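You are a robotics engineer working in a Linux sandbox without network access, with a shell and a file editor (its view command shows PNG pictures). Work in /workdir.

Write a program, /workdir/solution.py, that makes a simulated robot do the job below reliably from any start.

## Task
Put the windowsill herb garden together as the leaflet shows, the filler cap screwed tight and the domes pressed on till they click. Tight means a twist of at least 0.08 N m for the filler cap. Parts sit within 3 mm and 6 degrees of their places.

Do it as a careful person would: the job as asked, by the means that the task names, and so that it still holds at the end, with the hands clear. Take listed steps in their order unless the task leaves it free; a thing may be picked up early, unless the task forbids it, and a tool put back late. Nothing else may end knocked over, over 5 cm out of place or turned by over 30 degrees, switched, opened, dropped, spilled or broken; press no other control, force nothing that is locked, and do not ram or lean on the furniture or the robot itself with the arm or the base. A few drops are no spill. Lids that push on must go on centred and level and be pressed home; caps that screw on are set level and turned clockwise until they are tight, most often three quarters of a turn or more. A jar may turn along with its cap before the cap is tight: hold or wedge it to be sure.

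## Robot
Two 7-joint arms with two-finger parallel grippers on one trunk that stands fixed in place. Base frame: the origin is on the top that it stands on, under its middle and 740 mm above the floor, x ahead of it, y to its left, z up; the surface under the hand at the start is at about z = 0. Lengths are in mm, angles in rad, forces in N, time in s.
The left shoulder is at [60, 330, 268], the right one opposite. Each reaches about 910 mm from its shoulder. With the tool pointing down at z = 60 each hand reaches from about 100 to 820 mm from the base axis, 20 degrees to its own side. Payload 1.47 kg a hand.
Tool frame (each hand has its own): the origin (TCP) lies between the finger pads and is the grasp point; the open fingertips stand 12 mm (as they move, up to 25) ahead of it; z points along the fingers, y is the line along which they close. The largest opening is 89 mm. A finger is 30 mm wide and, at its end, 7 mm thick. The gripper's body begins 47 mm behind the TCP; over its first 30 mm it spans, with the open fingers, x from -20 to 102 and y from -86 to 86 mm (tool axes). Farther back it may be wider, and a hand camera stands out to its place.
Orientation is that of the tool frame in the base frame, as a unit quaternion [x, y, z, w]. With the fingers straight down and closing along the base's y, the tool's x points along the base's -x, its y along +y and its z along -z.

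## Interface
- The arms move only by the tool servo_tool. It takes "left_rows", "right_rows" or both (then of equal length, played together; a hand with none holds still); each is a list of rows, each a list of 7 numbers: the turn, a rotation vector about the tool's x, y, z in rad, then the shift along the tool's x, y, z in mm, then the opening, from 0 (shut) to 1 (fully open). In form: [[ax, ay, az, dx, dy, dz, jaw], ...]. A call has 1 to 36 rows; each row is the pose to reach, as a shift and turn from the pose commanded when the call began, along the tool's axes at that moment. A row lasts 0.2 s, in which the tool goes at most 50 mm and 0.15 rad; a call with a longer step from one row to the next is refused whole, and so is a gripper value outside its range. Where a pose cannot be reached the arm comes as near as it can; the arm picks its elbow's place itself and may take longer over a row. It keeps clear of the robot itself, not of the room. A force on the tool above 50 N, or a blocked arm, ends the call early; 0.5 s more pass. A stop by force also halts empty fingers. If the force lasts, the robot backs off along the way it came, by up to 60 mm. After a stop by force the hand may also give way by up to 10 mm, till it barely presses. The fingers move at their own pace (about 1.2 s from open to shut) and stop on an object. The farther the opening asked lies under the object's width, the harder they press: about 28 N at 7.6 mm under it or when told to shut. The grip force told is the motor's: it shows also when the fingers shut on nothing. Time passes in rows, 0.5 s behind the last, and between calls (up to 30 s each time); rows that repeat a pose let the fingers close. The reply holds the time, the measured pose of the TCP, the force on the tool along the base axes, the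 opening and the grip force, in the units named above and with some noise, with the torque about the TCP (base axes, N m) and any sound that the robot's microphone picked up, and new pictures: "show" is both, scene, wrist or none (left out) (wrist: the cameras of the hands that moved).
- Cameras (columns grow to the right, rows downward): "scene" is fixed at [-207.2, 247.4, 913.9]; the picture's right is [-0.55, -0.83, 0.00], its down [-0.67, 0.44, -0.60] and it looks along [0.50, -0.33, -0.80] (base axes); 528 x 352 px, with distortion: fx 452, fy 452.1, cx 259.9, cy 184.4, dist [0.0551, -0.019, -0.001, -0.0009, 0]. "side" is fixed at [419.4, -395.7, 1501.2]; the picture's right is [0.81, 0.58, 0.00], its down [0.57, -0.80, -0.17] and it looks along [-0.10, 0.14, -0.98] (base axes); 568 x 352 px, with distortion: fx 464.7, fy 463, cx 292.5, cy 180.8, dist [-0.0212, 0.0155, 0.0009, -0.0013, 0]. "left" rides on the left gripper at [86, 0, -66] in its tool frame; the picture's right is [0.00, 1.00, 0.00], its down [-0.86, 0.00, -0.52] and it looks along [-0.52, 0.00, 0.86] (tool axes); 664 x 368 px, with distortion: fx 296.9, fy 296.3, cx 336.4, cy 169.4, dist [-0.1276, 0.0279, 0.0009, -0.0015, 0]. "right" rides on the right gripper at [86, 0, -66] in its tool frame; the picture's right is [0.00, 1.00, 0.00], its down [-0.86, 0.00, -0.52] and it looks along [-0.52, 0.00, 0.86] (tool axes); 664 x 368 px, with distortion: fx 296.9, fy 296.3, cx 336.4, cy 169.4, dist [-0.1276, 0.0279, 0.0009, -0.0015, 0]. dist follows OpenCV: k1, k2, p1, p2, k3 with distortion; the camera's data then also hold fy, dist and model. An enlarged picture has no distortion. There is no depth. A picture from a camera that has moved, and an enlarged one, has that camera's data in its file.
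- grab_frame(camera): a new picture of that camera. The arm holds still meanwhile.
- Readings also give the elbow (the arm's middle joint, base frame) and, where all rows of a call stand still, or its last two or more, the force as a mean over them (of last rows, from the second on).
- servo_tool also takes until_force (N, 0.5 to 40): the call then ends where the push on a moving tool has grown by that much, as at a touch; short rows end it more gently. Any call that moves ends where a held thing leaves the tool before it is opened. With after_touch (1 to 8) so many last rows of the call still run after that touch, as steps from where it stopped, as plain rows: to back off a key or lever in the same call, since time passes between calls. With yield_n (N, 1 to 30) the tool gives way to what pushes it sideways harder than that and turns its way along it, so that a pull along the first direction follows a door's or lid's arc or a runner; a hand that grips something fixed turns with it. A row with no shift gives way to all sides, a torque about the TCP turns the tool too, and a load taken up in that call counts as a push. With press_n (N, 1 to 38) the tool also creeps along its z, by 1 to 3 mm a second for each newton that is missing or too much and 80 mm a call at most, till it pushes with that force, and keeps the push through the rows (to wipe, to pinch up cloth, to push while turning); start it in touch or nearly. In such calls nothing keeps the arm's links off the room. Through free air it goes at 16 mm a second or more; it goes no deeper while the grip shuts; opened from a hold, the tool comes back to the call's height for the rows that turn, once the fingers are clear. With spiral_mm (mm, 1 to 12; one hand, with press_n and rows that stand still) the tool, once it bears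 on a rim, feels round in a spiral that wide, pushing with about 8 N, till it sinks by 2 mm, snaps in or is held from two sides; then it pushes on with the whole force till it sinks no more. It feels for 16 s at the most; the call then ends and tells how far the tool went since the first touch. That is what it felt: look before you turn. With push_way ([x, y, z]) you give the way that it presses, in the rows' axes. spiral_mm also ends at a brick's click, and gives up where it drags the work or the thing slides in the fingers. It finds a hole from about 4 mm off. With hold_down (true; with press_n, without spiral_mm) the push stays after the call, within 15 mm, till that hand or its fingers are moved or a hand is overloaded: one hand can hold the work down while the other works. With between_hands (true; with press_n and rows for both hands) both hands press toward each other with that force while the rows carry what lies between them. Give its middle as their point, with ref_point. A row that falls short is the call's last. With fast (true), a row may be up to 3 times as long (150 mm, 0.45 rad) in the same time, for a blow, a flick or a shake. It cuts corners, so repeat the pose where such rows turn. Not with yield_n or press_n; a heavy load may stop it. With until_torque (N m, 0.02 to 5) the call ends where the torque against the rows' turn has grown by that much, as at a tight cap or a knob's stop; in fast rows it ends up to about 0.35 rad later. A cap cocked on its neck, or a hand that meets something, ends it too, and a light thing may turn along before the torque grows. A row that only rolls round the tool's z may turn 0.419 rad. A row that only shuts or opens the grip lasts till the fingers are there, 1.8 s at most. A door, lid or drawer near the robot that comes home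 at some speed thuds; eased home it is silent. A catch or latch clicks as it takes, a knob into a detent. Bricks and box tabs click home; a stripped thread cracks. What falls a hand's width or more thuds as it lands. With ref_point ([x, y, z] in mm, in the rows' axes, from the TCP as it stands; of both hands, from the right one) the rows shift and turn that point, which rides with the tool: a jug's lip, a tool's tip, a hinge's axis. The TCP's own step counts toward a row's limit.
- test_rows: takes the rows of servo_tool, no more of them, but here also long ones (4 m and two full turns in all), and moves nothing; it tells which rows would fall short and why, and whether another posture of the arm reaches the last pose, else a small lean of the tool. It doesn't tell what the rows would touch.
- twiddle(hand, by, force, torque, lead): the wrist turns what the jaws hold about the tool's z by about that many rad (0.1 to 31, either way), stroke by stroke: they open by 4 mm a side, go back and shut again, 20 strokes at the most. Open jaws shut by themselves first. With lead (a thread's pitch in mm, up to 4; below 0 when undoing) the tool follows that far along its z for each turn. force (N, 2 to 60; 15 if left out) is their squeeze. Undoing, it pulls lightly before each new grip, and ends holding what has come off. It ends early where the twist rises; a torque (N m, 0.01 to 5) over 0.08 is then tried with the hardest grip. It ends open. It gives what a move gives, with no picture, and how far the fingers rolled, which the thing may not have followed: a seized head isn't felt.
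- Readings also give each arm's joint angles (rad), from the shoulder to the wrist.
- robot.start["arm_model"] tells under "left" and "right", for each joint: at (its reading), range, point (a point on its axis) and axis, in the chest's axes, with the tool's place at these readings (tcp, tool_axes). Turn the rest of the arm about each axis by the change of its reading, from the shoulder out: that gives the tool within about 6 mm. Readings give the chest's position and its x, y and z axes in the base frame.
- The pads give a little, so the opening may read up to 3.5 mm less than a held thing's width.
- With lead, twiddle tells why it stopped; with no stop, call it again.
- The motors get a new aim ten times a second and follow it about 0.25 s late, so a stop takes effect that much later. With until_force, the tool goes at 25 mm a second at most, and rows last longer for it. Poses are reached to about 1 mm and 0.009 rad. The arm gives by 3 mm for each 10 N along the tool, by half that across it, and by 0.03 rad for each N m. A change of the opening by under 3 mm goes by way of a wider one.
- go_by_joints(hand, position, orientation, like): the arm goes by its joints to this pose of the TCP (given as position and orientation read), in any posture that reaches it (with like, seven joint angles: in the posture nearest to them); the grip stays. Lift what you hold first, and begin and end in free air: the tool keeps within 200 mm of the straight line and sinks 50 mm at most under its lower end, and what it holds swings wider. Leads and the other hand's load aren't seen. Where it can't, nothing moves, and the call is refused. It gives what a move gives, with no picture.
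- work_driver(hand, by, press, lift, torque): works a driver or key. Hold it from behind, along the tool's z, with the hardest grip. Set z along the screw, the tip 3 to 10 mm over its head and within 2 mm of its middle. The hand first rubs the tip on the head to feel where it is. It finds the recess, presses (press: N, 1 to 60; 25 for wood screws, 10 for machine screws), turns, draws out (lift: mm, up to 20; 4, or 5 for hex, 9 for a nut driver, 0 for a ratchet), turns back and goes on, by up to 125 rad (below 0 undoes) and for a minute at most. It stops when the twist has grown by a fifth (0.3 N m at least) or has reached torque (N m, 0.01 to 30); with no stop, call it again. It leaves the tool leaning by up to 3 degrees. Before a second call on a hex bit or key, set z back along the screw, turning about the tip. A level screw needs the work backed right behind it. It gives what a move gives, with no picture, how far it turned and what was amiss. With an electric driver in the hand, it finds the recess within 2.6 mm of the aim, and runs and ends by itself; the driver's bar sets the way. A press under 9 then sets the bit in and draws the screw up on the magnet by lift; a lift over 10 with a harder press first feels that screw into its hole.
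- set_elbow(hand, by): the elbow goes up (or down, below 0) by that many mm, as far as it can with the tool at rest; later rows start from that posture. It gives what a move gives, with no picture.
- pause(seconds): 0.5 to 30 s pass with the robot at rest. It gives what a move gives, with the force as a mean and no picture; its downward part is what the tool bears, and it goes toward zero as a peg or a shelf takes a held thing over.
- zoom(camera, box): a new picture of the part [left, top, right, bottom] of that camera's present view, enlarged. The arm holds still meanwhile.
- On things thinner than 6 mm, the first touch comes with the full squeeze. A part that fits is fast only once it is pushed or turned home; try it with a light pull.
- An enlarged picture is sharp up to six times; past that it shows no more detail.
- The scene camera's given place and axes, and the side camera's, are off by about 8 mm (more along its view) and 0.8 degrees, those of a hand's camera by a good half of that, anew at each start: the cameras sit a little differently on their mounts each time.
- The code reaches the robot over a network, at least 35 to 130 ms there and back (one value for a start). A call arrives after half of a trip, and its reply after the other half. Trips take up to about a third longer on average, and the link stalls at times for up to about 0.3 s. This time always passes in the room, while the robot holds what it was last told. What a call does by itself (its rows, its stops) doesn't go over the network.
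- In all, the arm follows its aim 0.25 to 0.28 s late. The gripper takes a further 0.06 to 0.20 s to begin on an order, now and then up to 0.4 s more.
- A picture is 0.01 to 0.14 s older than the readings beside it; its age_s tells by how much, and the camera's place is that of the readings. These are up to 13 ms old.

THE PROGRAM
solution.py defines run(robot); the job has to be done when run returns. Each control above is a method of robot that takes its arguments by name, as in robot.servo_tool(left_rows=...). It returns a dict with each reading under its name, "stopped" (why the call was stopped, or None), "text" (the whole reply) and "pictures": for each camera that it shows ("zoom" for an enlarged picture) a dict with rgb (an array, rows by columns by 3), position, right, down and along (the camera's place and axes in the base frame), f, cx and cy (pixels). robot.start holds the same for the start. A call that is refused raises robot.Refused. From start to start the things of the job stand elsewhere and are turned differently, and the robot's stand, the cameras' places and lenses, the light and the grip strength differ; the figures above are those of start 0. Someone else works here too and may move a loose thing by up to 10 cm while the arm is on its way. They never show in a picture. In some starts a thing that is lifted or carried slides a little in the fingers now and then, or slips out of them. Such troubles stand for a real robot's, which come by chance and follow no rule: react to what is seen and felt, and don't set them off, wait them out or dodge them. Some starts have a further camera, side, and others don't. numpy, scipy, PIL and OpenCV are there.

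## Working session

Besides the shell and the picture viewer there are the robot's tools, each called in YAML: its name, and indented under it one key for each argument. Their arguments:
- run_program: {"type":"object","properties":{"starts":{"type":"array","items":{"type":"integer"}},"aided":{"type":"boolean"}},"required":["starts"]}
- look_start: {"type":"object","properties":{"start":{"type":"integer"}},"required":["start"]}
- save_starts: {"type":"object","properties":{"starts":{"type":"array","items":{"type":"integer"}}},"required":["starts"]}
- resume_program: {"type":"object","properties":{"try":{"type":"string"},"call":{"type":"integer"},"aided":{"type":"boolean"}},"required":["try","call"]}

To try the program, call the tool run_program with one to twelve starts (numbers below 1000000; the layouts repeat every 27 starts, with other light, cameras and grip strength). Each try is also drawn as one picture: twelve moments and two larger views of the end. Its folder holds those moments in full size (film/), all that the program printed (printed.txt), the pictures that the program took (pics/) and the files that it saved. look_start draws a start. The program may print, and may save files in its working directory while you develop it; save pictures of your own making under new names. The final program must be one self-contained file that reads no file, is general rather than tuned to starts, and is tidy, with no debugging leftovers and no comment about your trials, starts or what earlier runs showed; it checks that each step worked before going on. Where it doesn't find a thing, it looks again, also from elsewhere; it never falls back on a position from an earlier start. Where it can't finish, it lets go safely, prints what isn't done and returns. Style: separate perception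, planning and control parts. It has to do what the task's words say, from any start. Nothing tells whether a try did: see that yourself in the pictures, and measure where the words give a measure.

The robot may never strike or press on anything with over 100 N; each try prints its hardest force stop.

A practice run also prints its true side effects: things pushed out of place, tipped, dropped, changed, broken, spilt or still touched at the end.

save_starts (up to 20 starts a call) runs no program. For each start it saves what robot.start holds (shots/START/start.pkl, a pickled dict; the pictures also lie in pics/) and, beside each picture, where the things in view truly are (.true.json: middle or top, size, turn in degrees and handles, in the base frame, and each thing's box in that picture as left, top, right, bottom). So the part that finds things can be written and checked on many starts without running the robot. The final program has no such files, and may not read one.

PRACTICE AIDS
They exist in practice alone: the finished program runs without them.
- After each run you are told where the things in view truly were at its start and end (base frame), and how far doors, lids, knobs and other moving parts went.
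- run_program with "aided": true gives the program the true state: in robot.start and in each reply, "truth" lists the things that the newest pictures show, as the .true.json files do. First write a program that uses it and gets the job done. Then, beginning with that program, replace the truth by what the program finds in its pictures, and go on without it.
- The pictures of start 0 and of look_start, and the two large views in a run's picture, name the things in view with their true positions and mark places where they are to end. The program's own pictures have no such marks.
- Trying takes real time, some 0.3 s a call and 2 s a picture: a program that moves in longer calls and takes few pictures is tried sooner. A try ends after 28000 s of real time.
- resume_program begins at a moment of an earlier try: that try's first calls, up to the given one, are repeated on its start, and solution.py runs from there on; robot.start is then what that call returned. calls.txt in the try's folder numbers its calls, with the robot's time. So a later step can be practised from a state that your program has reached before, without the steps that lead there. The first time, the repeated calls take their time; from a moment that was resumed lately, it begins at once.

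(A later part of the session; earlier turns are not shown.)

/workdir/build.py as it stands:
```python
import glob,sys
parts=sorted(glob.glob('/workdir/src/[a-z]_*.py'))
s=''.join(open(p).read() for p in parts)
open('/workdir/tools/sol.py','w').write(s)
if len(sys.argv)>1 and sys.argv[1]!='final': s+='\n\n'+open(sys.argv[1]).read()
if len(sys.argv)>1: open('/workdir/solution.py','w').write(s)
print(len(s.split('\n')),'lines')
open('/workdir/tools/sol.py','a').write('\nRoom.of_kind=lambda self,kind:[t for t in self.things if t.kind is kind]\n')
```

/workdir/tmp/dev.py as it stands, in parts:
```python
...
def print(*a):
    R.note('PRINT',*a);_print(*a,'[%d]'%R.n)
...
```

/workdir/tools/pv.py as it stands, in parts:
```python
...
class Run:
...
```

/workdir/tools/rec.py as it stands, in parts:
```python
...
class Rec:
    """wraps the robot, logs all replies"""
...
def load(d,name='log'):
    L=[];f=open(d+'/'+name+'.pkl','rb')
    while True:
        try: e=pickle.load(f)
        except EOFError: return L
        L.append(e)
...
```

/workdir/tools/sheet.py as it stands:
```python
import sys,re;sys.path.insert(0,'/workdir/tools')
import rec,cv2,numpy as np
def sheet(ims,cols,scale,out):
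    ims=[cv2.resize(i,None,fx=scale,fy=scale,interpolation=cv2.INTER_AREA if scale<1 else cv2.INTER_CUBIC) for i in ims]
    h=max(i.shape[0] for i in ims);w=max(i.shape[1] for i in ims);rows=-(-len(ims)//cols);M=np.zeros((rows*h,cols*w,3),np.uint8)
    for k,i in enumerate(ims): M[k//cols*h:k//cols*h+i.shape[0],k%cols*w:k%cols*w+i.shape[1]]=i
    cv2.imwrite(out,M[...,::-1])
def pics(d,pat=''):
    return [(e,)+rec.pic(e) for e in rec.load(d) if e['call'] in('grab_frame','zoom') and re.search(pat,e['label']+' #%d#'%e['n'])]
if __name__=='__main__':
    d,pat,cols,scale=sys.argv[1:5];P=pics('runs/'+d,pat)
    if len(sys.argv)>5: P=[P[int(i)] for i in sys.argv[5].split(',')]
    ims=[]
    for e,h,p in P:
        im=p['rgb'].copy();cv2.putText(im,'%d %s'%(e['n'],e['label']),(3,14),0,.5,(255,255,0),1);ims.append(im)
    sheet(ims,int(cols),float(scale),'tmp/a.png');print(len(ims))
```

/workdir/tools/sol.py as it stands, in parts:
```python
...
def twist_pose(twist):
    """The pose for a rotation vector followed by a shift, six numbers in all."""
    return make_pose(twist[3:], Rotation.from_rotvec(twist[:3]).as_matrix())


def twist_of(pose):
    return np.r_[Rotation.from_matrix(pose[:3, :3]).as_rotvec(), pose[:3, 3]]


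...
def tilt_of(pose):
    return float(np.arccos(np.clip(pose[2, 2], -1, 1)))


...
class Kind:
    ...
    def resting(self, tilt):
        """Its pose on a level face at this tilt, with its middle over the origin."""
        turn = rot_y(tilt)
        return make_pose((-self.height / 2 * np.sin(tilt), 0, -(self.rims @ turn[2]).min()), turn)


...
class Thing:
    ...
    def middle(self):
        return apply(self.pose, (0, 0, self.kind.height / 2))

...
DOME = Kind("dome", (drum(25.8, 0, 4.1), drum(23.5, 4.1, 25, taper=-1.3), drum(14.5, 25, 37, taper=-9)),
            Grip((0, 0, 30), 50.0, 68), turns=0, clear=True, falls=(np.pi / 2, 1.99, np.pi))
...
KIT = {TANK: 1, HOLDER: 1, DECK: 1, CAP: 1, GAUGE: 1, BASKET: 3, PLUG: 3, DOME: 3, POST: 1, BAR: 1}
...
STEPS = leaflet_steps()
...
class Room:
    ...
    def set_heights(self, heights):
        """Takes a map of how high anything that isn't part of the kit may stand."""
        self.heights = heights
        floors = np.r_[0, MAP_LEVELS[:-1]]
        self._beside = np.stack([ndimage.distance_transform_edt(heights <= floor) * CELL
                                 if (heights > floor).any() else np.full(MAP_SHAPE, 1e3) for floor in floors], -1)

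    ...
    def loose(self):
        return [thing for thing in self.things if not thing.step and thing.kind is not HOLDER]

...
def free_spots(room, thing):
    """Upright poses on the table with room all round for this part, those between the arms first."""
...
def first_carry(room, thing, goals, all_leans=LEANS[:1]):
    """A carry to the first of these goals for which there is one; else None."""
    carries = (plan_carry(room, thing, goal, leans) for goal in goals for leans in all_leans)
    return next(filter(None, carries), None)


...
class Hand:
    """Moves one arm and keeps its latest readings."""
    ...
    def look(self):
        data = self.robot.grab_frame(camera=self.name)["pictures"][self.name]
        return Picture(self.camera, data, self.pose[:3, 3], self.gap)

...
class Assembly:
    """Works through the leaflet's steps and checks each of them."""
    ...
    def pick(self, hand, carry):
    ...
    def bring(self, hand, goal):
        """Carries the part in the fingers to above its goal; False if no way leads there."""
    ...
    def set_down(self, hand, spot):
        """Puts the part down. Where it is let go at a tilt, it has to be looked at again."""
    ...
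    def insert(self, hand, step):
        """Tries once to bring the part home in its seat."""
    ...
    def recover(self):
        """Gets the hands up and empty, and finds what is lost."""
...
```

```bash
cd /workdir; sed -n 700,752p runs/020_start42/trace.txt | cut -c1-200; echo; sed -n 773,812p runs/020_start42/trace.txt | cut -c1-200; cat tools/pv.py | head -60
```

```text
559 servo r 778.7 [384.7, 53.8, 38.2] F [0.0, 0.7, 0.8] T [-0.02, -0.01, 0.03] gap 48.4 rows2 [0.0, 0.0, 0.01, 0.1, -0.48, 0.39, 0.0]  
560 servo r 779.7 [383.0, 53.2, 37.7] F [1.2, 0.0, -0.3] T [0.04, 0.03, -0.03] gap 48.4 rows2 [0.0, 0.01, -0.0, 0.23, -0.43, 0.41, 0.0]  
561 servo r 781.2 [384.6, 53.0, 33.7] F [0.2, -0.6, 0.3] T [-0.03, -0.02, 0.03] gap 48.4 rows5 [0.0, -0.0, 0.0, -5.43, 1.31, 3.65, 0.0] {'until_force': 3} ["stopped in row 5 (right hand): the force on
562 servo r 782.4 [384.4, 53.0, 33.6] F [-0.1, -0.1, 0.5] T [-0.01, -0.03, 0.0] gap 60.9 rows1 [0.0, 0.0, 0.0, 0.0, 0.0, 0.0, 0.69]  
563 servo r 783.8 [386.0, 53.4, 68.9] F [0.0, -0.1, -0.3] T [-0.03, -0.02, 0.01] gap 60.9 rows4 [0.0, -0.0, -0.0, 29.5, 0.1, -18.84, 0.69]  
564 servo r 785.0 [382.4, 52.5, 142.6] F [-1.1, 0.2, -0.2] T [-0.03, 0.03, 0.05] gap 60.9 rows3 [0.0, -0.0, -0.0, 63.37, -1.36, -39.94, 0.69]  
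== search_for dome
565 servo r 786.5 [382.5, 52.5, 142.5] F [-0.6, 0.8, -0.2] T [-0.03, 0.02, 0.0] gap 88.7 rows1 [0.0, 0.0, 0.0, 0.0, 0.0, 0.0, 1.0]  
566 go_by r 788.2 [363.2, 101.9, 337.1] F [-0.5, 0.3, 0.1] T [0.02, -0.03, 0.0] gap 88.7 dq0.05  
567 pic right search_for dome
568 go_by r 789.9 [350.6, -27.5, 337.7] F [0.4, -0.3, 0.2] T [0.01, 0.01, 0.01] gap 88.7 dq0.02  
569 pic right search_for dome
   > again lost=False dome 0.74/200 err [-1.   0.5  0.5] tilt 180.0/180
== pick dome
570 servo r 802.6 [350.4, -26.8, 338.0] F [-0.3, 0.0, 1.0] T [0.0, 0.03, -0.01] gap 68.0 rows1 [0.0, 0.0, 0.0, 0.0, 0.0, 0.0, 0.76]  
571 go_by r 805.0 [361.6, 92.0, 143.0] F [-0.2, -0.4, 0.4] T [0.0, 0.01, -0.03] gap 68.0 dq0.01  
572 test r None ['every row is in reach']
573 pic right pick dome
   > locate dome 0.94/96 err [-0.4  0.2  0.5] tilt 180.0/180
574 servo r 806.5 [362.9, 92.9, 72.6] F [-0.4, -0.5, 0.4] T [-0.01, -0.01, 0.02] gap 68.0 rows3 [0.0, 0.0, -0.0, -59.86, 0.88, 38.39, 0.76]  
575 pic right pick dome
   > locate dome 0.91/96 err [-0.1 -0.1  0.5] tilt 180.0/180
576 servo r 807.6 [362.2, 92.0, 66.2] F [-0.5, 0.7, -0.1] T [0.01, 0.0, -0.04] gap 68.0 rows2 [-0.0, -0.0, 0.0, -6.03, -0.74, 3.03, 0.76]  
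577 servo r 809.8 [362.0, 91.3, 31.4] F [0.2, 0.2, 0.1] T [0.02, -0.02, -0.01] gap 68.0 rows8 [0.0, -0.0, 0.0, -28.12, 0.25, 17.69, 0.76] {'until_force': 5} 
578 servo r 810.8 [362.3, 91.8, 33.6] F [-0.1, -0.2, 0.9] T [0.03, 0.05, -0.01] gap 68.0 rows2 [-0.01, 0.0, -0.0, 1.46, 0.86, -0.66, 0.76] {'until_force': 5} 
579 servo r 812.7 [362.4, 91.8, 33.6] F [-0.4, 0.6, 0.1] T [-0.02, -0.03, 0.01] gap 50.0 rows1 [0.0, 0.0, 0.0, 0.0, 0.0, 0.0, 0.0]  
580 servo r 814.1 [361.9, 90.5, 69.7] F [-0.2, 0.2, -0.2] T [0.01, 0.0, 0.01] gap 50.0 rows4 [0.0, 0.0, 0.0, 29.46, 0.11, -18.9, 0.0]  
581 servo r 815.3 [362.9, 94.1, 144.6] F [-0.2, 0.1, -0.6] T [0.03, -0.03, 0.02] gap 50.0 rows3 [0.0, 0.0, -0.0, 62.15, 1.24, -38.86, 0.0]  
582 pic right pick dome
   > held d[ 0.1 -0.1  0. ] p0.0 dome 0.66/85 err [0.2 0.2 0.6] tilt 180.0/180
583 go_by r 817.6 [313.4, 31.1, 165.2] F [0.4, 0.9, 0.4] T [-0.02, -0.02, 0.01] gap 49.7 dq0.07  
584 go_by r 819.3 [405.6, -20.3, 147.4] F [-0.2, -1.2, 0.3] T [0.01, -0.01, 0.01] gap 49.7 dq0.03  
585 test r None ['every row is in reach']
== set_down 
586 pic right set_down 
   > held d[-0.1 -0.   0.1] p-0.0 dome 0.71/84 err [-0.3  0.8  0.2] tilt 88.3/88
587 servo r 821.0 [406.1, -21.6, 55.9] F [-0.3, 1.0, 0.0] T [0.0, 0.01, 0.0] gap 49.7 rows4 [0.0, 0.0, -0.0, 51.72, -0.49, 75.96, 0.0]  
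588 pic right set_down 
   > held d[ 0.1 -0.   0. ] p-0.0 dome 0.63/84 err [ 0.1 -0.5  0.7] tilt 88.4/89
589 servo r 822.2 [405.4, -20.3, 41.4] F [-0.7, -0.1, 0.0] T [0.02, 0.04, 0.01] gap 49.7 rows2 [-0.0, 0.0, 0.0, 9.24, 0.21, 11.08, 0.0]  
590 servo r 823.2 [406.1, -19.4, 41.3] F [0.3, 0.1, 0.1] T [0.0, -0.02, -0.03] gap 49.7 rows2 [-0.0, 0.0, 0.0, -0.06, 0.59, -0.13, 0.0]  
591 servo r 824.2 [407.0, -20.2, 42.5] F [-0.1, 0.2, 0.3] T [0.03, -0.01, 0.0] gap 49.7 rows2 [-0.0, 0.0, 0.0, -0.69, -0.32, 0.17, 0.0]  
592 servo r 825.2 [405.7, -20.5, 40.9] F [1.0, 0.9, 0.3] T [0.02, -0.01, -0.01] gap 49.7 rows2 [-0.0, 0.0, 0.0, 0.82, -0.98, 0.6, 0.0]  
593 servo r 826.7 [405.1, -18.9, 37.4] F [-0.4, -0.6, 0.2] T [0.03, 0.04, 0.02] gap 49.7 rows5 [0.0, -0.01, -0.0, 3.77, 0.3, 5.13, 0.0] {'until_force': 3} ["stopped in row 4 (right hand): the force on
594 servo r 827.9 [405.1, -18.9, 37.3] F [-0.1, 0.3, 0.5] T [-0.04, 0.04, 0.01] gap 60.8 rows1 [0.0, 0.0, 0.0, 0.0, 0.0, 0.0, 0.69]  
595 servo r 829.3 [404.5, -19.8, 70.5] F [-0.3, -0.4, 0.3] T [0.01, -0.01, -0.02] gap 60.8 rows4 [-0.0, -0.0, -0.0, -19.49, 0.12, -29.07, 0.69]  
596 servo r 830.5 [406.6, -18.4, 150.7] F [-1.1, 0.4, 0.5] T [0.01, -0.01, -0.01] gap 60.8 rows3 [-0.0, -0.0, -0.0, -42.24, 1.07, -64.26, 0.69]  
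== search_for dome
597 servo r 831.9 [406.5, -18.4, 150.7] F [0.9, 0.1, 0.2] T [-0.01, 0.04, 0.01] gap 89.1 rows1 [0.0, 0.0, 0.0, 0.0, 0.0, 0.0, 1.0]  
598 go_by r 834.2 [340.9, -2.0, 338.0] F [-0.2, 0.2, 0.1] T [-0.03, 0.0, 0.0] gap 89.1 dq0.01  
599 pic right search_for dome
600 go_by r 836.4 [341.3, -121.5, 337.5] F [-0.1, -0.8, -0.1] T [-0.01, -0.03, 0.01] gap 89.1 dq0.00  
601 pic right search_for dome

== pick dome
615 servo r 876.5 [339.3, -157.1, 337.3] F [-0.5, -0.1, 0.0] T [-0.01, 0.04, 0.0] gap 67.6 rows1 [0.0, 0.0, 0.0, 0.0, 0.0, 0.0, 0.76]  
616 go_by r 880.3 [439.5, -15.5, 141.4] F [-0.5, 0.1, -0.8] T [0.01, 0.02, 0.01] gap 67.6 dq0.01  
617 test r None ['every row is in reach']
618 pic right pick dome
   > locate dome 0.86/96 err [0.2 0.6 0.5] tilt 180.0/180
619 servo r 881.8 [440.8, -16.8, 70.1] F [1.0, 0.1, -1.1] T [-0.04, -0.02, 0.06] gap 67.6 rows3 [0.0, -0.0, 0.0, -64.3, -0.04, 30.03, 0.76]  
620 pic right pick dome
   > locate dome 0.74/104 err [0.1 0.7 0.5] tilt 180.0/180
621 servo r 882.9 [439.3, -15.8, 65.2] F [0.7, -0.3, -0.3] T [0.01, 0.02, 0.01] gap 67.6 rows2 [-0.0, 0.0, -0.0, -5.45, 0.7, 1.65, 0.76]  
622 servo r 883.9 [440.0, -16.4, 63.9] F [-0.4, -0.7, 0.0] T [0.0, 0.0, -0.02] gap 67.6 rows2 [-0.0, 0.0, -0.0, -0.32, -0.11, 1.12, 0.76]  
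623 servo r 886.1 [440.2, -18.4, 30.7] F [0.5, 0.2, -0.4] T [0.01, 0.0, -0.03] gap 67.6 rows8 [0.0, 0.0, -0.0, -29.84, 0.3, 13.4, 0.76] {'until_force': 5} 
624 servo r 887.1 [438.9, -16.1, 31.8] F [0.4, -0.5, -0.1] T [0.03, 0.02, -0.03] gap 67.6 rows2 [0.0, -0.0, 0.0, -0.29, -0.63, -1.86, 0.76] {'until_force': 5} 
625 servo r 888.1 [439.9, -16.5, 30.8] F [0.3, 0.2, -0.2] T [0.0, 0.0, -0.02] gap 67.6 rows2 [-0.01, 0.0, 0.0, -0.22, -0.6, 1.01, 0.76] {'until_force': 5} 
626 servo r 890.1 [439.9, -16.5, 30.8] F [-0.3, 0.9, 0.7] T [-0.03, -0.02, 0.07] gap 50.6 rows1 [0.0, 0.0, 0.0, 0.0, 0.0, 0.0, 0.0]  
627 servo r 891.5 [439.7, -17.0, 65.8] F [0.3, 1.2, -0.4] T [-0.02, -0.03, 0.0] gap 50.6 rows4 [-0.0, 0.0, 0.0, 31.98, 0.16, -14.22, 0.0]  
628 servo r 892.7 [439.5, -15.5, 142.5] F [-0.4, -0.8, 0.2] T [0.02, -0.01, -0.01] gap 50.6 rows3 [-0.0, 0.0, 0.0, 68.95, -0.07, -31.02, 0.0]  
629 pic right pick dome
   > held d[ 0.1 -0.1  0.6] p-0.2 dome 0.66/96 err [ 0.   0.2 -0. ] tilt 179.8/180
630 go_by r 894.6 [346.3, 13.9, 144.7] F [-0.8, 0.4, 0.5] T [0.03, 0.0, -0.02] gap 50.6 dq0.02  
631 go_by r 896.1 [316.4, 98.6, 148.9] F [0.8, 0.3, 0.8] T [-0.05, 0.01, 0.01] gap 50.6 dq0.01  
632 test r None ['every row is in reach']
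== set_down 
633 pic right set_down 
   > held d[-0.  -0.  -0.2] p0.1 dome 0.69/96 err [0.4 0.1 0.4] tilt 88.4/88
634 servo r 897.9 [314.8, 97.2, 56.1] F [0.1, 0.8, 0.4] T [0.0, 0.01, 0.0] gap 50.6 rows4 [0.0, -0.0, -0.0, 39.68, 0.16, 83.12, 0.0]  
635 pic right set_down 
   > held d[-0. -0.  0.] p0.0 dome 0.60/96 err [-0.3  0.7  0.6] tilt 88.3/88
636 servo r 899.0 [317.5, 98.7, 42.7] F [0.6, 0.3, 0.8] T [-0.03, -0.02, 0.0] gap 50.6 rows2 [-0.0, -0.0, 0.0, 6.17, -1.8, 11.77, 0.0]  
637 servo r 900.1 [316.1, 98.7, 42.9] F [0.3, 0.1, -0.5] T [0.0, 0.04, -0.03] gap 50.6 rows2 [-0.0, -0.0, -0.0, -1.11, 0.82, 0.41, 0.0]  
638 servo r 901.5 [315.4, 98.9, 38.7] F [-0.4, -0.8, 0.5] T [-0.02, -0.02, 0.0] gap 50.6 rows5 [-0.0, -0.0, -0.0, 3.12, 0.13, 6.36, 0.0] {'until_force': 3} ["stopped in row 4 (right hand): the force o
639 servo r 902.7 [315.4, 98.9, 38.7] F [0.6, -0.6, 0.6] T [-0.01, 0.01, 0.02] gap 60.6 rows1 [0.0, 0.0, 0.0, 0.0, 0.0, 0.0, 0.69]  
640 servo r 904.1 [316.5, 99.0, 72.7] F [0.5, 1.3, 0.5] T [-0.04, -0.01, 0.01] gap 60.6 rows4 [0.0, 0.0, 0.0, -15.26, -0.04, -31.5, 0.69]  
641 servo r 905.4 [313.5, 100.3, 147.1] F [0.0, 0.0, -0.2] T [-0.03, 0.03, -0.02] gap 60.6 rows3 [0.0, 0.0, 0.0, -34.04, 0.54, -68.18, 0.69]  
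== search_for dome
642 servo r 906.9 [313.6, 100.4, 147.3] F [-0.3, -0.6, 0.3] T [-0.03, 0.0, 0.01] gap 88.2 rows1 [0.0, 0.0, 0.0, 0.0, 0.0, 0.0, 1.0]  
643 go_by r 909.1 [248.6, 128.8, 338.8] F [0.1, 1.1, 1.1] T [0.06, 0.01, -0.03] gap 88.2 dq0.04  
644 pic right search_for dome
645 go_by r 910.9 [249.1, 8.7, 337.7] F [0.5, -0.5, -0.2] T [0.0, -0.04, 0.0] gap 88.2 dq0.01  
646 pic right search_for dome
"""offline perception helpers"""
import sys,pickle,os,re,glob;sys.path.insert(0,'/workdir/tools')
import rec,cv2,numpy as np,sol as S,truth as TR
from sheet import sheet
np.set_printoptions(precision=2,suppress=True,linewidth=200)
class Run:
    def __init__(s,name):
        s.name=name;s.start=int(name.split('start')[-1]);s.cams={h:S.Camera() for h in S.HANDS};s.P=[];gap={};tcp={}
        for e in rec.load('/workdir/runs/'+name):
            r=e['reply']
            for h in S.HANDS:
                if h+'_finger_gap' in r: gap[h]=r[h+'_finger_gap'];tcp[h]=r[h+'_position']
            if e['call']=='grab_frame':
                h,p=rec.pic(e);P=S.Picture(s.cams[h],p,tcp[h],gap[h]);P.hand=h;P.n=e['n'];P.label=e['label'];P.truth=r.get('truth');P.gap=gap[h];s.P.append(P)
        for h,c in s.cams.items():
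            g=np.stack(np.meshgrid(np.arange(150,450,8.),np.arange(-300,300,8.)+S.SHOULDER[h][1],[0.]),-1).reshape(-1,3);v=[]
            for P in s.sel('survey',h):
                px=P.project(g);px=px[P.contains(px)&(px[:,1]<220)].astype(int);v.append(P.rgb[px[:,1],px[:,0]])
            c.table=np.median(np.vstack(v),0)
        f='/workdir/tmp/mount_%s.pkl'%name
        if os.path.exists(f):
            for h,e in pickle.load(open(f,'rb')).items(): s.cams[h].error=e
    def save(s): pickle.dump({h:c.error for h,c in s.cams.items()},open('/workdir/tmp/mount_%s.pkl'%s.name,'wb'))
    def sel(s,pat,h=None): return [P for P in s.P if re.search(pat,P.label+' #%d#'%P.n) and h in(None,P.hand)]
def true_things(P): return [x for x in(TR.thing_of(S,t) for t in P.truth) if x]
def overlay(P,things,others=None,k=2,box=None,marks=True):
    im=P.rgb;x0,y0=0,0
    if box is not None: x0,y0,x1,y1=[int(v) for v in box];x0=max(x0,0);y0=max(y0,0);im=im[y0:y1,x0:x1]
    im=cv2.resize(im,None,fx=k,fy=k,interpolation=cv2.INTER_CUBIC)
    for e in S.edges_of(things,[P],things if others is None else others) if marks else []:
        o,f=e.measure(2)
        for p,ok in zip(e.pixels,f&(abs(o)<1.2)):
            cv2.circle(im,tuple((((p-[x0,y0]+.5)*k-.5)*16).astype(int).tolist()),16,(255,255,0) if ok else (255,0,255),-1,cv2.LINE_AA,4)
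    return im
KN={k.name:k for k in S.KIT}
def replay(R,state):
    """Eyes as they were before a logged call; gives (eyes, things, last picture)"""
    n,name,before,idx,cams=state;room=S.Room()
    room.things=[S.Thing(KN[k],S.twist_pose(S.twist_of(p)),None if st is None else S.STEPS[st],lost) for k,p,st,lost in before]
    E=S.Eyes(room)
    for h,(e,t) in cams.items(): R.cams[h].error=e;R.cams[h].table=t
    E.cameras=R.cams;P=[p for p in R.P if p.n<=n][-1];P.__dict__.pop('colours',None);P.__dict__.pop('light',None)
    return E,[None if i is None else room.things[i] for i in idx],P
def err(thing,P):
    k=thing.kind;c=[t for t in P.truth if TR.kinds(S).get(t['name'].split()[-1]) is k]
    mid=S.apply(thing.pose,{S.BAR:[0,29.3,13],S.TANK:[0,14,30],S.GAUGE:[0,0,40.5],S.CAP:[0,0,8],S.DOME:[0,0,18.5]}.get(k,[0,0,k.height/2]))
    if not c: return np.full(4,np.nan)
    t=min(c,key=lambda t:np.linalg.norm(t['centre']-mid))
    return np.r_[mid-t['centre'],np.degrees(S.wrap(k.turns*(S.yaw_of(thing.pose)-np.radians(t['yaw'])))/k.turns) if k.turns else 0]
```

```bash
cd /workdir; sed -n 48,110p runs/020_start45/trace.txt | cut -c1-230; cat tools/rec.py; cat tools/truth.py
```

```text
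   > locate deck 0.96/237 err [-0.1 -0.4  0. ] tilt 0.0/0 yaw 0.0
43 servo r 78.6 [385.1, -270.8, 48.2] F [0.4, -1.2, 0.1] T [0.0, 0.01, 0.05] gap 54.8 rows2 [-0.0, -0.0, -0.0, 0.64, -0.59, 6.01, 0.62]  
44 servo r 80.4 [384.6, -271.7, 24.6] F [-0.4, -0.1, 0.4] T [0.0, 0.0, 0.03] gap 54.8 rows6 [0.0, 0.0, 0.01, -0.04, -0.57, 22.7, 0.62] {'until_force': 5} 
45 servo r 81.4 [385.6, -272.5, 26.6] F [-0.4, -0.4, 0.3] T [-0.02, -0.01, -0.03] gap 54.8 rows2 [-0.0, -0.0, -0.0, -0.53, 0.34, -0.9, 0.62] {'until_force': 5} 
46 servo r 82.4 [385.0, -270.2, 25.6] F [-0.3, -0.1, 0.1] T [0.03, -0.04, 0.02] gap 54.8 rows2 [0.0, 0.0, -0.0, 0.49, 1.12, 1.1, 0.62] {'until_force': 5} 
47 servo r 83.3 [384.9, -271.9, 25.4] F [-0.7, 0.2, 0.5] T [0.04, -0.02, -0.02] gap 54.8 rows2 [-0.0, -0.0, -0.0, -0.16, -1.17, 0.1, 0.62] {'until_force': 5} 
48 servo r 84.3 [385.0, -271.7, 25.4] F [0.6, 0.2, -0.4] T [0.01, -0.05, 0.0] gap 54.8 rows2 [0.01, 0.01, 0.01, -0.23, 0.53, -0.1, 0.62] {'until_force': 5} 
49 servo r 85.9 [385.2, -272.0, 25.5] F [1.3, -0.2, 0.0] T [0.22, 0.07, 0.01] gap 19.1 rows1 [0.0, 0.0, 0.0, 0.0, 0.0, 0.0, 0.0]  
50 servo r 87.3 [384.5, -271.1, 60.7] F [0.3, -0.6, -0.8] T [0.0, -0.03, -0.03] gap 19.1 rows4 [0.0, -0.0, -0.0, -0.14, -0.28, -35.0, 0.0]  
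51 servo r 88.5 [385.4, -272.8, 134.6] F [-0.1, -0.6, -0.8] T [0.07, -0.01, -0.01] gap 19.1 rows3 [0.0, -0.0, -0.0, -1.02, -1.18, -74.49, 0.0]  
52 pic right pick deck
   > held d[-0.3 -0.2 -0.2] p-0.1 deck 0.84/179 err [ 0.2 -0.1  0.4] tilt 0.4/0 yaw -0.0
53 test r None ['every row is in reach']
54 test r None ['every row is in reach']
55 go_by r 96.0 [196.4, -57.9, 204.6] F [-0.8, 0.2, -1.9] T [-0.03, 0.01, -0.01] gap 19.1 dq0.01  
56 go_by r 97.8 [389.6, -126.9, 155.9] F [-1.1, -0.3, -1.5] T [-0.03, 0.02, 0.0] gap 19.1 dq0.05  
57 go_by r 99.8 [229.7, -154.6, 234.2] F [0.5, 0.1, -0.8] T [-0.01, 0.02, 0.0] gap 19.1 dq0.02  
58 go_by r 101.8 [110.4, -148.3, 187.0] F [0.3, 0.4, -1.7] T [0.02, -0.07, 0.05] gap 19.1 dq0.00  
59 test r None ['every row is in reach']
== put_in deck
60 pic right put_in deck
   > held d[-0.4 -0.1  1.4] p-0.1 deck 0.35/181 err [-0.8  1.   4.4] tilt 0.3/1 yaw -1.0 BIG
   > base g0.88 tank 0.88/82 err [ 0.5 -0.3  0. ] tilt 0.0/0 yaw -0.2
61 servo r 103.8 [110.3, -146.5, 105.8] F [0.7, -0.9, 0.9] T [0.02, 0.03, 0.0] gap 0.0 rows4 [-0.01, -0.0, -0.01, 0.9, 0.87, 82.3, 0.0]  ['stopped in row 4 (right hand): the held thing left the tool; the commanded pose is now the 
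PRINT Setback: the deck isn't in the fingers.
62 servo r 105.2 [110.3, -146.1, 141.4] F [0.0, 0.1, -0.2] T [-0.02, 0.02, -0.02] gap 0.0 rows4 [0.0, 0.0, -0.0, -0.2, -0.02, -35.0, 0.0]  
63 servo r 106.4 [110.1, -147.3, 186.0] F [-0.4, 1.0, 0.2] T [0.01, -0.01, -0.02] gap 0.0 rows3 [0.0, -0.0, -0.0, -0.52, -0.07, -45.6, 0.0]  
== search_for deck
64 servo r 108.3 [110.1, -147.2, 185.9] F [-0.1, -0.4, 0.0] T [-0.03, -0.01, 0.02] gap 89.0 rows1 [0.0, 0.0, 0.0, 0.0, 0.0, 0.0, 1.0]  
65 go_by r 111.2 [533.5, -230.4, 400.0] F [0.3, -0.1, -0.2] T [-0.02, 0.02, -0.01] gap 89.0 dq0.01  
66 go_by r 113.5 [431.8, -671.6, 689.0] F [-0.5, -0.9, -0.5] T [0.0, -0.03, 0.03] gap 89.0 dq0.02  
67 go_by r 116.0 [98.7, -750.0, 378.0] F [-0.6, 0.3, 0.7] T [0.02, 0.05, 0.02] gap 89.0 dq0.02  
68 go_by l 118.9 [475.8, 326.2, 349.6] F [-0.6, -0.9, -0.5] T [0.0, 0.01, -0.01] gap 88.8 dq0.03  
69 go_by l 121.7 [94.8, -89.3, 338.0] F [-0.1, -0.2, -0.2] T [0.05, 0.02, 0.01] gap 88.8 dq0.04  
70 pic left search_for deck
71 go_by l 123.9 [137.3, 46.2, 460.4] F [0.2, -0.4, -0.5] T [0.0, 0.0, 0.04] gap 88.8 dq0.02  
72 go_by l 126.9 [54.9, -170.0, 337.8] F [0.2, 0.2, -0.3] T [0.02, 0.01, -0.03] gap 88.8 dq0.03  
73 pic left search_for deck
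   > again lost=False deck 0.82/509 err [-0.3 -0.8  4. ] tilt 0.0/2 yaw -0.5 BIG
   > again lost=True lamp bar 0.02/89 err [ 0.1 -0.3  0. ] tilt 0.0/0 yaw -0.3
== search_for lamp bar
74 go_by l 142.6 [549.4, 156.5, 500.1] F [0.0, -0.5, 0.2] T [-0.01, -0.03, -0.02] gap 88.8 dq0.01  
75 go_by l 145.5 [360.7, 711.5, 656.3] F [-0.1, -0.4, -0.1] T [0.02, -0.02, 0.0] gap 88.8 dq0.01  
76 go_by l 147.8 [100.7, 750.1, 378.7] F [-1.0, 0.2, 0.2] T [0.01, 0.0, -0.01] gap 88.8 dq0.01  
77 go_by r 149.7 [222.6, -519.7, 337.9] F [-0.3, -0.4, 0.7] T [0.04, -0.02, 0.04] gap 89.0 dq0.01  
78 pic right search_for lamp bar
79 go_by r 151.4 [222.0, -639.7, 338.3] F [0.3, -0.5, -0.9] T [0.02, 0.0, 0.0] gap 89.0 dq0.06  
80 pic right search_for lamp bar
   > again lost=False deck 0.75/263 err [ 1.6 -5.8  4. ] tilt 0.0/2 yaw -1.9 BIG
   > again lost=False lamp bar 1.00/420 err [ 0.5  0.1 -0. ] tilt 0.0/0 yaw -0.2
81 test r row 1 (row 1: the arm would meet the robot's body; short by 327.0 mm and 1.012 rad; another posture of the arm reaches the last pose) ["right hand would fall short: row 1 (row 1: the arm would meet the robot's body; shor
82 test r row 1 (row 1: the arm would meet the robot's body; short by 292.0 mm and 0.977 rad; another posture of the arm reaches the last pose) ["right hand would fall short: row 1 (row 1: the arm would meet the robot's body; shor
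83 test r row 1 (row 1: the arm would meet the robot's body; short by 337.0 mm and 1.065 rad; another posture of the arm reaches the last pose) ["right hand would fall short: row 1 (row 1: the arm would meet the robot's body; shor
84 test r row 1 (row 1: the arm would meet the robot's body; short by 281.0 mm and 0.942 rad; another posture of the arm reaches the last pose) ["right hand would fall short: row 1 (row 1: the arm would meet the robot's body; shor
== pick deck
85 servo r 165.2 [222.2, -640.0, 338.4] F [-0.1, 0.0, -0.6] T [-0.01, 0.03, -0.01] gap 54.8 rows1 [0.0, 0.0, 0.0, 0.0, 0.0, 0.0, 0.62]  
86 go_by r 167.1 [473.4, -516.1, 437.5] F [0.1, -0.7, 0.2] T [0.0, 0.02, 0.04] gap 54.8 dq0.02  
87 go_by r 168.9 [534.5, -299.8, 419.3] F [0.1, -0.5, 0.4] T [-0.01, 0.01, -0.02] gap 54.8 dq0.03  
88 go_by r 170.7 [377.4, -101.4, 273.4] F [-0.7, -0.6, -1.0] T [-0.01, -0.05, -0.03] gap 54.8 dq0.02  
89 go_by r 172.6 [106.9, -154.1, 195.4] F [-0.8, -0.2, -0.5] T [0.0, 0.02, -0.01] gap 54.8 dq0.01  
90 test r None ['every row is in reach']
91 pic right pick deck
   > locate deck 0.08/272 err [ 1.6 -5.8  4. ] tilt 0.0/2 yaw -1.9 BIG
import pickle,time,os,glob,numpy as np,cv2
class Watchdog(BaseException): pass
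class Rec:
    """wraps the robot, logs all replies"""
    def __init__(s,robot):
        s._r=robot;s.Refused=robot.Refused;s.start=robot.start;s.label='';s.f=open('log.pkl','wb');s.last=robot.start;s.n=0
        s.g=open('states.pkl','wb');s.txt=open('trace.txt','w');s._log('start',{},robot.start)
    def note(s,*a): print(*a,file=s.txt,flush=True)
    def state(s,*a):
        pickle.dump((s.n,)+a,s.g);s.g.flush()
    def _log(s,name,kw,r):
        d={k:v for k,v in r.items() if k not in('pictures','arm_model')}
        d['pictures']={c:{**p,'rgb':cv2.imencode('.png',p['rgb'])[1]} for c,p in (r.get('pictures') or {}).items() if c in('left','right','zoom')}
        pickle.dump(dict(n=s.n,call=name,kw=kw,label=s.label,reply=d),s.f);s.f.flush()
        h=kw.get('hand') or kw.get('camera') or ('left' if 'left_rows' in kw else 'right')
        ex=[l[:150] for l in r.get('text','').split('\n') if l and not l.startswith(('left_','right_','chest','time','stops so')) and 'joints allow' not in l]
        o={k:v for k,v in kw.items() if k not in('hand','camera','left_rows','right_rows','show','position','orientation','like')}
        rows=kw.get(h+'_rows')
        if name=='grab_frame': s.note(s.n,'pic',h,s.label)
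        elif name=='test_rows': s.note(s.n,'test',h[0],r.get(h+' hand would fall short'),[l[:200] for l in ex if 'row' in l])
        elif h+'_position' in r: s.note(s.n,name[:5],h[0],r.get('time'),r[h+'_position'],'F',r[h+'_force'],'T',r[h+'_torque'],'gap',r[h+'_finger_gap'],('rows%d %s'%(len(rows),np.round(rows[-1],2).tolist())) if rows else 'dq%.2f'%abs(np.array(kw['like'])-r[h+'_joint angles']).max() if 'like' in kw else '',o or '',ex or '')
    def __getattr__(s,name):
        fn=getattr(s._r,name)
        def call(**kw):
            s.tries=s.__dict__.get('tries',0)+1
            if s.tries>1600 or s.last.get('time',0)>2600: s.note('WATCHDOG');raise Watchdog()
            try: r=fn(**kw)
            except s.Refused as e:
                s.note('REFUSED',name,str(e)[:200],np.round(kw.get('position',0)),np.round(kw.get('like',0),2));raise
            s.n+=1;s.last=r if name!='test_rows' else s.last;s._log(name,kw,r);return r
        return call
def load(d,name='log'):
    L=[];f=open(d+'/'+name+'.pkl','rb')
    while True:
        try: e=pickle.load(f)
        except EOFError: return L
        L.append(e)
def pic(e,h=None):
    P=e['reply']['pictures'];h=h or next(iter(P));p=dict(P[h]);p['rgb']=cv2.imdecode(p['rgb'],1);return h,p
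import numpy as np
def kinds(S): return {'tank':S.TANK,'holder':S.HOLDER,'deck':S.DECK,'cap':S.CAP,'gauge':S.GAUGE,'basket':S.BASKET,'plug':S.PLUG,'dome':S.DOME,'post':S.POST,'bar':S.BAR}
def thing_of(S,t):
    n=t['name'].split()[-1];k=kinds(S).get(n)
    if k is None: return None
    a=np.radians(t['yaw']);c=np.array(t['centre'][:2],float);ly=np.array([-np.sin(a),np.cos(a)])
    if n=='tank': c-=14*ly
    if n=='bar': c-=29.3*ly
    if n=='holder': a+=np.pi/2
    return S.Thing(k,S.flat_pose(*c,t['foot_top_z'][0],a))
def true_room(S,s):
    from map import things
    T=things(s);room=S.Room();room.things=[x for x in(thing_of(S,t) for t in T) if x]
    if not room.of_kind(S.HOLDER):
        g,p=room.of_kind(S.GAUGE)[0].pose,room.of_kind(S.POST)[0].pose;d=p[:2,3]-g[:2,3]
        room.things.append(S.Thing(S.HOLDER,S.flat_pose(*(g[:2,3]+d/2),0,np.arctan2(d[1],d[0]))))
    d=room.of_kind(S.DECK)[0].pose[:2,3]
    lf=[t['centre'] for t in T if 'leaflet' in t['name']];lf=lf[0] if lf else [d[0]+170,d[1]]
    C=S.cell_centres();H=np.zeros(S.MAP_SHAPE)
    m=(abs(C[...,1]-lf[1])<213)&(abs(C[...,0]-lf[0])<99);H[m]=np.minimum(270,(C[...,0][m]-lf[0]+99)*2.7+5)
    ymax=max(t.pose[1,3] for t in room.things);H[(C[...,1]>ymax+85)&(C[...,0]>150)]=150;H[(C[...,1]>ymax+150)&(C[...,0]>lf[0]-100)]=270
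    room.furnish(room.things,H)
    room.joints={h:S.rest_posture(h) for h in S.HANDS}
    return room
```

```bash
cd /workdir; cat > tmp/w1.py <<'E'
import sys;sys.path.insert(0,'tools')
from pv import *
R=Run('020_start45')
ims=[]
for P in R.P:
    if P.n in(60,70,73,91):
        ims.append(P.rgb);print(P.n,[(t['name'],t['centre'],t['tilt'],t['yaw'],t['foot_top_z']) for t in P.truth if t['name'].split()[-1] in('deck','tank')])
im=np.vstack([np.hstack(ims[:2]),np.hstack(ims[2:4])]);cv2.imwrite('tmp/w1.png',im[...,::-1])
E
python3 tmp/w1.py; sed -n 110,150p runs/020_start45/trace.txt | grep -v -E "go_by|test r" | cut -c1-200
```

```text
60 [('garden tank', [97.0, -164.0, 30.0], 0, -171.0, [0.0, 60.0]), ('garden deck', [96.0, -152.0, 166.0], 1, -171.0, [154.0, 179.0])]
70 [('garden tank', [97.0, -164.0, 30.0], 0, -171.0, [0.0, 60.0]), ('garden deck', [91.0, -150.0, 66.0], 2, -171.0, [52.0, 80.0])]
73 [('garden tank', [97.0, -164.0, 30.0], 0, -171.0, [0.0, 60.0]), ('garden deck', [91.0, -150.0, 66.0], 2, -171.0, [52.0, 80.0])]
91 [('garden tank', [97.0, -164.0, 30.0], 0, -171.0, [0.0, 60.0]), ('garden deck', [91.0, -150.0, 66.0], 2, -171.0, [52.0, 80.0])]
   > locate deck 0.08/272 err [ 1.6 -5.8  4. ] tilt 0.0/2 yaw -1.9 BIG
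PRINT Setback: the deck isn't where it was.
== search_for deck
92 servo r 174.2 [107.0, -154.0, 195.4] F [-0.1, -0.1, 0.1] T [0.02, -0.03, -0.03] gap 88.9 rows1 [0.0, 0.0, 0.0, 0.0, 0.0, 0.0, 1.0]  
98 pic left search_for deck
103 pic right search_for deck
   > again lost=False deck 0.78/544 err [-0.4 -0.8  4. ] tilt 0.0/2 yaw -0.6 BIG
== pick deck
108 servo r 202.0 [80.1, -188.0, 338.3] F [1.4, -0.3, -0.2] T [-0.01, 0.0, 0.0] gap 54.7 rows1 [0.0, 0.0, 0.0, 0.0, 0.0, 0.0, 0.62]  
113 pic right pick deck
   > locate deck 0.25/272 err [-0.4 -0.8  4. ] tilt 0.0/2 yaw -0.6 BIG
PRINT Setback: the deck isn't where it was.
== search_for deck
114 servo r 209.9 [105.3, -149.4, 195.5] F [0.4, -0.1, 0.3] T [0.02, -0.02, 0.02] gap 88.9 rows1 [0.0, 0.0, 0.0, 0.0, 0.0, 0.0, 1.0]  
120 pic left search_for deck
122 pic left search_for deck
   > again lost=False deck 0.81/496 err [-0.3 -0.7  4. ] tilt 0.0/2 yaw -0.5 BIG
   > again lost=True lamp bar 0.05/100 err [ 0.5  0.1 -0. ] tilt 0.0/0 yaw -0.2
```

View /workdir/tmp/w1.png

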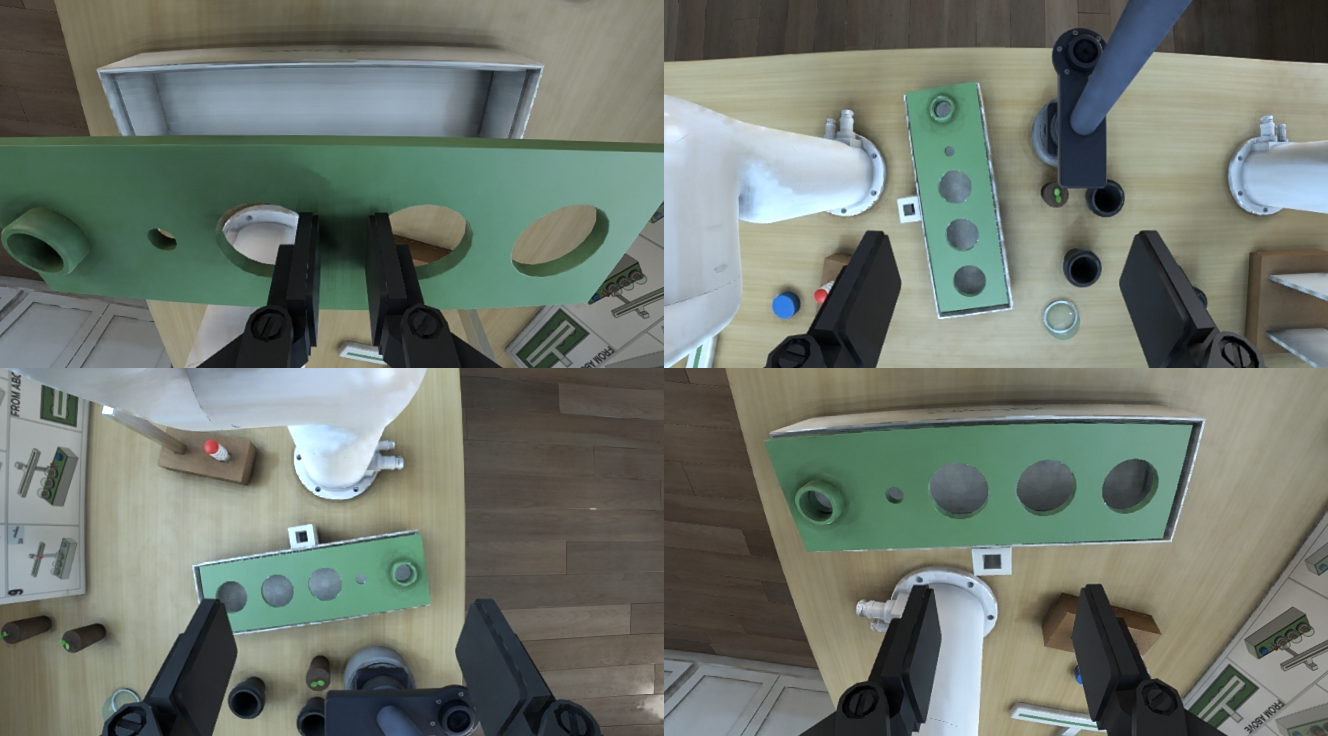

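```bash
cd /workdir; cat > tmp/restore.py <<'E'
def restore(A,run,call):
    import pickle,rec
    d='/workdir/runs/'+run
    st=[s for s in rec.load(d,'states') if s[0]>call][0]
    KN={k.name:k for k in KIT}
    A.room.things=[Thing(KN[k],twist_pose(twist_of(p)),None if s is None else STEPS[s],lost) for k,p,s,lost in st[2]]
    for h,(e,t) in st[4].items(): A.eyes.cameras[h].error=e;A.eyes.cameras[h].table=t
    A.room.set_heights(pickle.load(open(d+'/heights.pkl','rb')))
    for h in A.hands.values(): h.opening=h.gap
E
cat tmp/dev.py tmp/restore.py > tmp/x1.py; cat >> tmp/x1.py <<'E'
def run(robot):
    global R,A
    R=Rec(robot);A=Assembly(R);restore(A,'020_start42',569)
    dome=next(t for t in A.room.loose() if t.kind is DOME and t.fallen)
    def tr(hand):
        hand.look()
        c=[t for t in R.last['truth'] if t['name'].endswith('dome')]
        return min(((np.linalg.norm(t['centre'][:2]-dome.middle[:2]).round(),t['tilt'],t['centre'][2]) for t in c),default=None)
    lg=Hand.let_go
    def let_go(self):
        a=tr(self);lg(self);b=tr(self);R.pause(seconds=2);print('   held',a,'open',b,'2s',tr(self))
    Hand.let_go=let_go
    for tilt in (1.571,1.66,1.8,1.99,1.99,1.45,1.3,1.571,1.99):
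        try:
            A.recover()
            print('from %.0f to %.0f'%(np.degrees(tilt_of(dome.pose)),np.degrees(tilt)))
            carry=first_carry(A.room,dome,[s@DOME.resting(tilt) for s in free_spots(A.room,dome)[:12:2]])
            if not carry: print('noplan');continue
            hand=A.hands[carry.pick.hand];A.pick(hand,carry)
            if not A.bring(hand,carry.goal): print('nobring');continue
            A.set_down(hand,carry.goal);print('   up',tr(hand))
        except Setback as e: print('SB',e)
E
python3 build.py tmp/x1.py
```

```text
2185 lines
```

resume_program:
  try: "020_start42"
  call: 569
  aided: true

```text
start 42: the program ran to its end; ended at 1217 s after 294 calls; force stops 0; side effects: none; picture: runs/021_start42/film.png
truly, at the start (base frame, mm): garden tank middle [277.0, -170.0, 30.0], turned -89.0 degrees; garden deck middle [432.0, -185.0, 10.0], turned -82.0 degrees; plant basket middle [305.0, 98.0, 25.0], turned 53.0 degrees; seedling plug middle [243.0, 223.0, 33.0], turned -101.0 degrees; plant basket middle [137.0, -125.0, 25.0], turned -22.0 degrees; seedling plug middle [388.0, 275.0, 33.0], turned 102.0 degrees; plant basket middle [122.0, 75.0, 25.0], turned 94.0 degrees; seedling plug middle [377.0, 25.0, 33.0], turned -66.0 degrees; water gauge middle [263.0, -390.0, 46.0], turned -114.0 degrees; lamp post middle [327.0, -418.0, 90.0], turned -114.0 degrees; lamp bar middle [241.0, -599.0, 13.0], turned 171.0 degrees; filler cap middle [177.0, -375.0, 8.0], turned 174.0 degrees; dome middle [490.0, 109.0, 18.0], turned -139.0 degrees; dome middle [166.0, 231.0, 18.0], turned 31.0 degrees; dome middle [404.0, 183.0, 18.0], turned 163.0 degrees; post holder middle [295.0, -404.0, 17.0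], turned -114.0 degrees
truly, at the end (base frame, mm): garden tank middle [278.0, -170.0, 30.0], turned -88.0 degrees; garden deck middle [264.0, -170.0, 62.0], turned -88.0 degrees; plant basket middle [266.0, -185.0, 51.0], turned -16.0 degrees; seedling plug middle [261.0, -63.0, 62.0], turned -70.0 degrees; plant basket middle [263.0, -123.0, 51.0], turned 10.0 degrees; seedling plug middle [263.0, -123.0, 62.0], turned 88.0 degrees; plant basket middle [261.0, -62.0, 51.0], turned 126.0 degrees; seedling plug middle [266.0, -185.0, 62.0], turned -34.0 degrees; water gauge middle [266.0, -231.0, 55.0], turned -8.0 degrees; lamp post middle [327.0, -419.0, 90.0], turned -114.0 degrees; lamp bar middle [241.0, -599.0, 13.0], turned 171.0 degrees; filler cap middle [268.0, -285.0, 68.0], turned -76.0 degrees; dome middle [263.0, -123.0, 88.0], turned -122.0 degrees; dome middle [290.0, 56.0, 20.0], turned -107.0 degrees; dome middle [266.0, -185.0, 88.0], turned 134.0 degrees; door panel middle [268.0, 430.0, 72.0], turned -90.0 degrees
from 180 to 90 [0]
SB the dome isn't where it was [4]
from 114 to 95 [9]
   held (np.float64(0.0), 94, 25.0) open (np.float64(34.0), 180, 18.0) 2s (np.float64(34.0), 180, 18.0) [43]
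   up (np.float64(34.0), 180, 18.0) [46]
from 180 to 103 [57]
   held (np.float64(0.0), 103, 26.0) open (np.float64(32.0), 177, 19.0) 2s (np.float64(32.0), 180, 18.0) [90]
   up (np.float64(32.0), 180, 18.0) [93]
from 180 to 114 [98]
SB the dome isn't where it was [104]
from 180 to 114 [111]
   held (np.float64(2.0), 118, 25.0) open (np.float64(5.0), 116, 24.0) 2s (np.float64(5.0), 115, 24.0) [149]
   up (np.float64(7.0), 114, 24.0) [152]
from 114 to 83 [157]
   held (np.float64(0.0), 84, 26.0) open (np.float64(37.0), 175, 19.0) 2s (np.float64(37.0), 180, 18.0) [186]
   up (np.float64(37.0), 180, 18.0) [189]
from 180 to 74 [194]
   held (np.float64(19.0), 116, 25.0) open (np.float64(17.0), 114, 24.0) 2s (np.float64(17.0), 114, 24.0) [223]
   up (np.float64(19.0), 114, 24.0) [226]
from 114 to 90 [235]
   held (np.float64(2.0), 87, 25.0) open (np.float64(38.0), 173, 19.0) 2s (np.float64(37.0), 180, 18.0) [265]
   up (np.float64(37.0), 180, 18.0) [268]
from 180 to 114 [273]
SB the dome isn't in the fingers [294]
```

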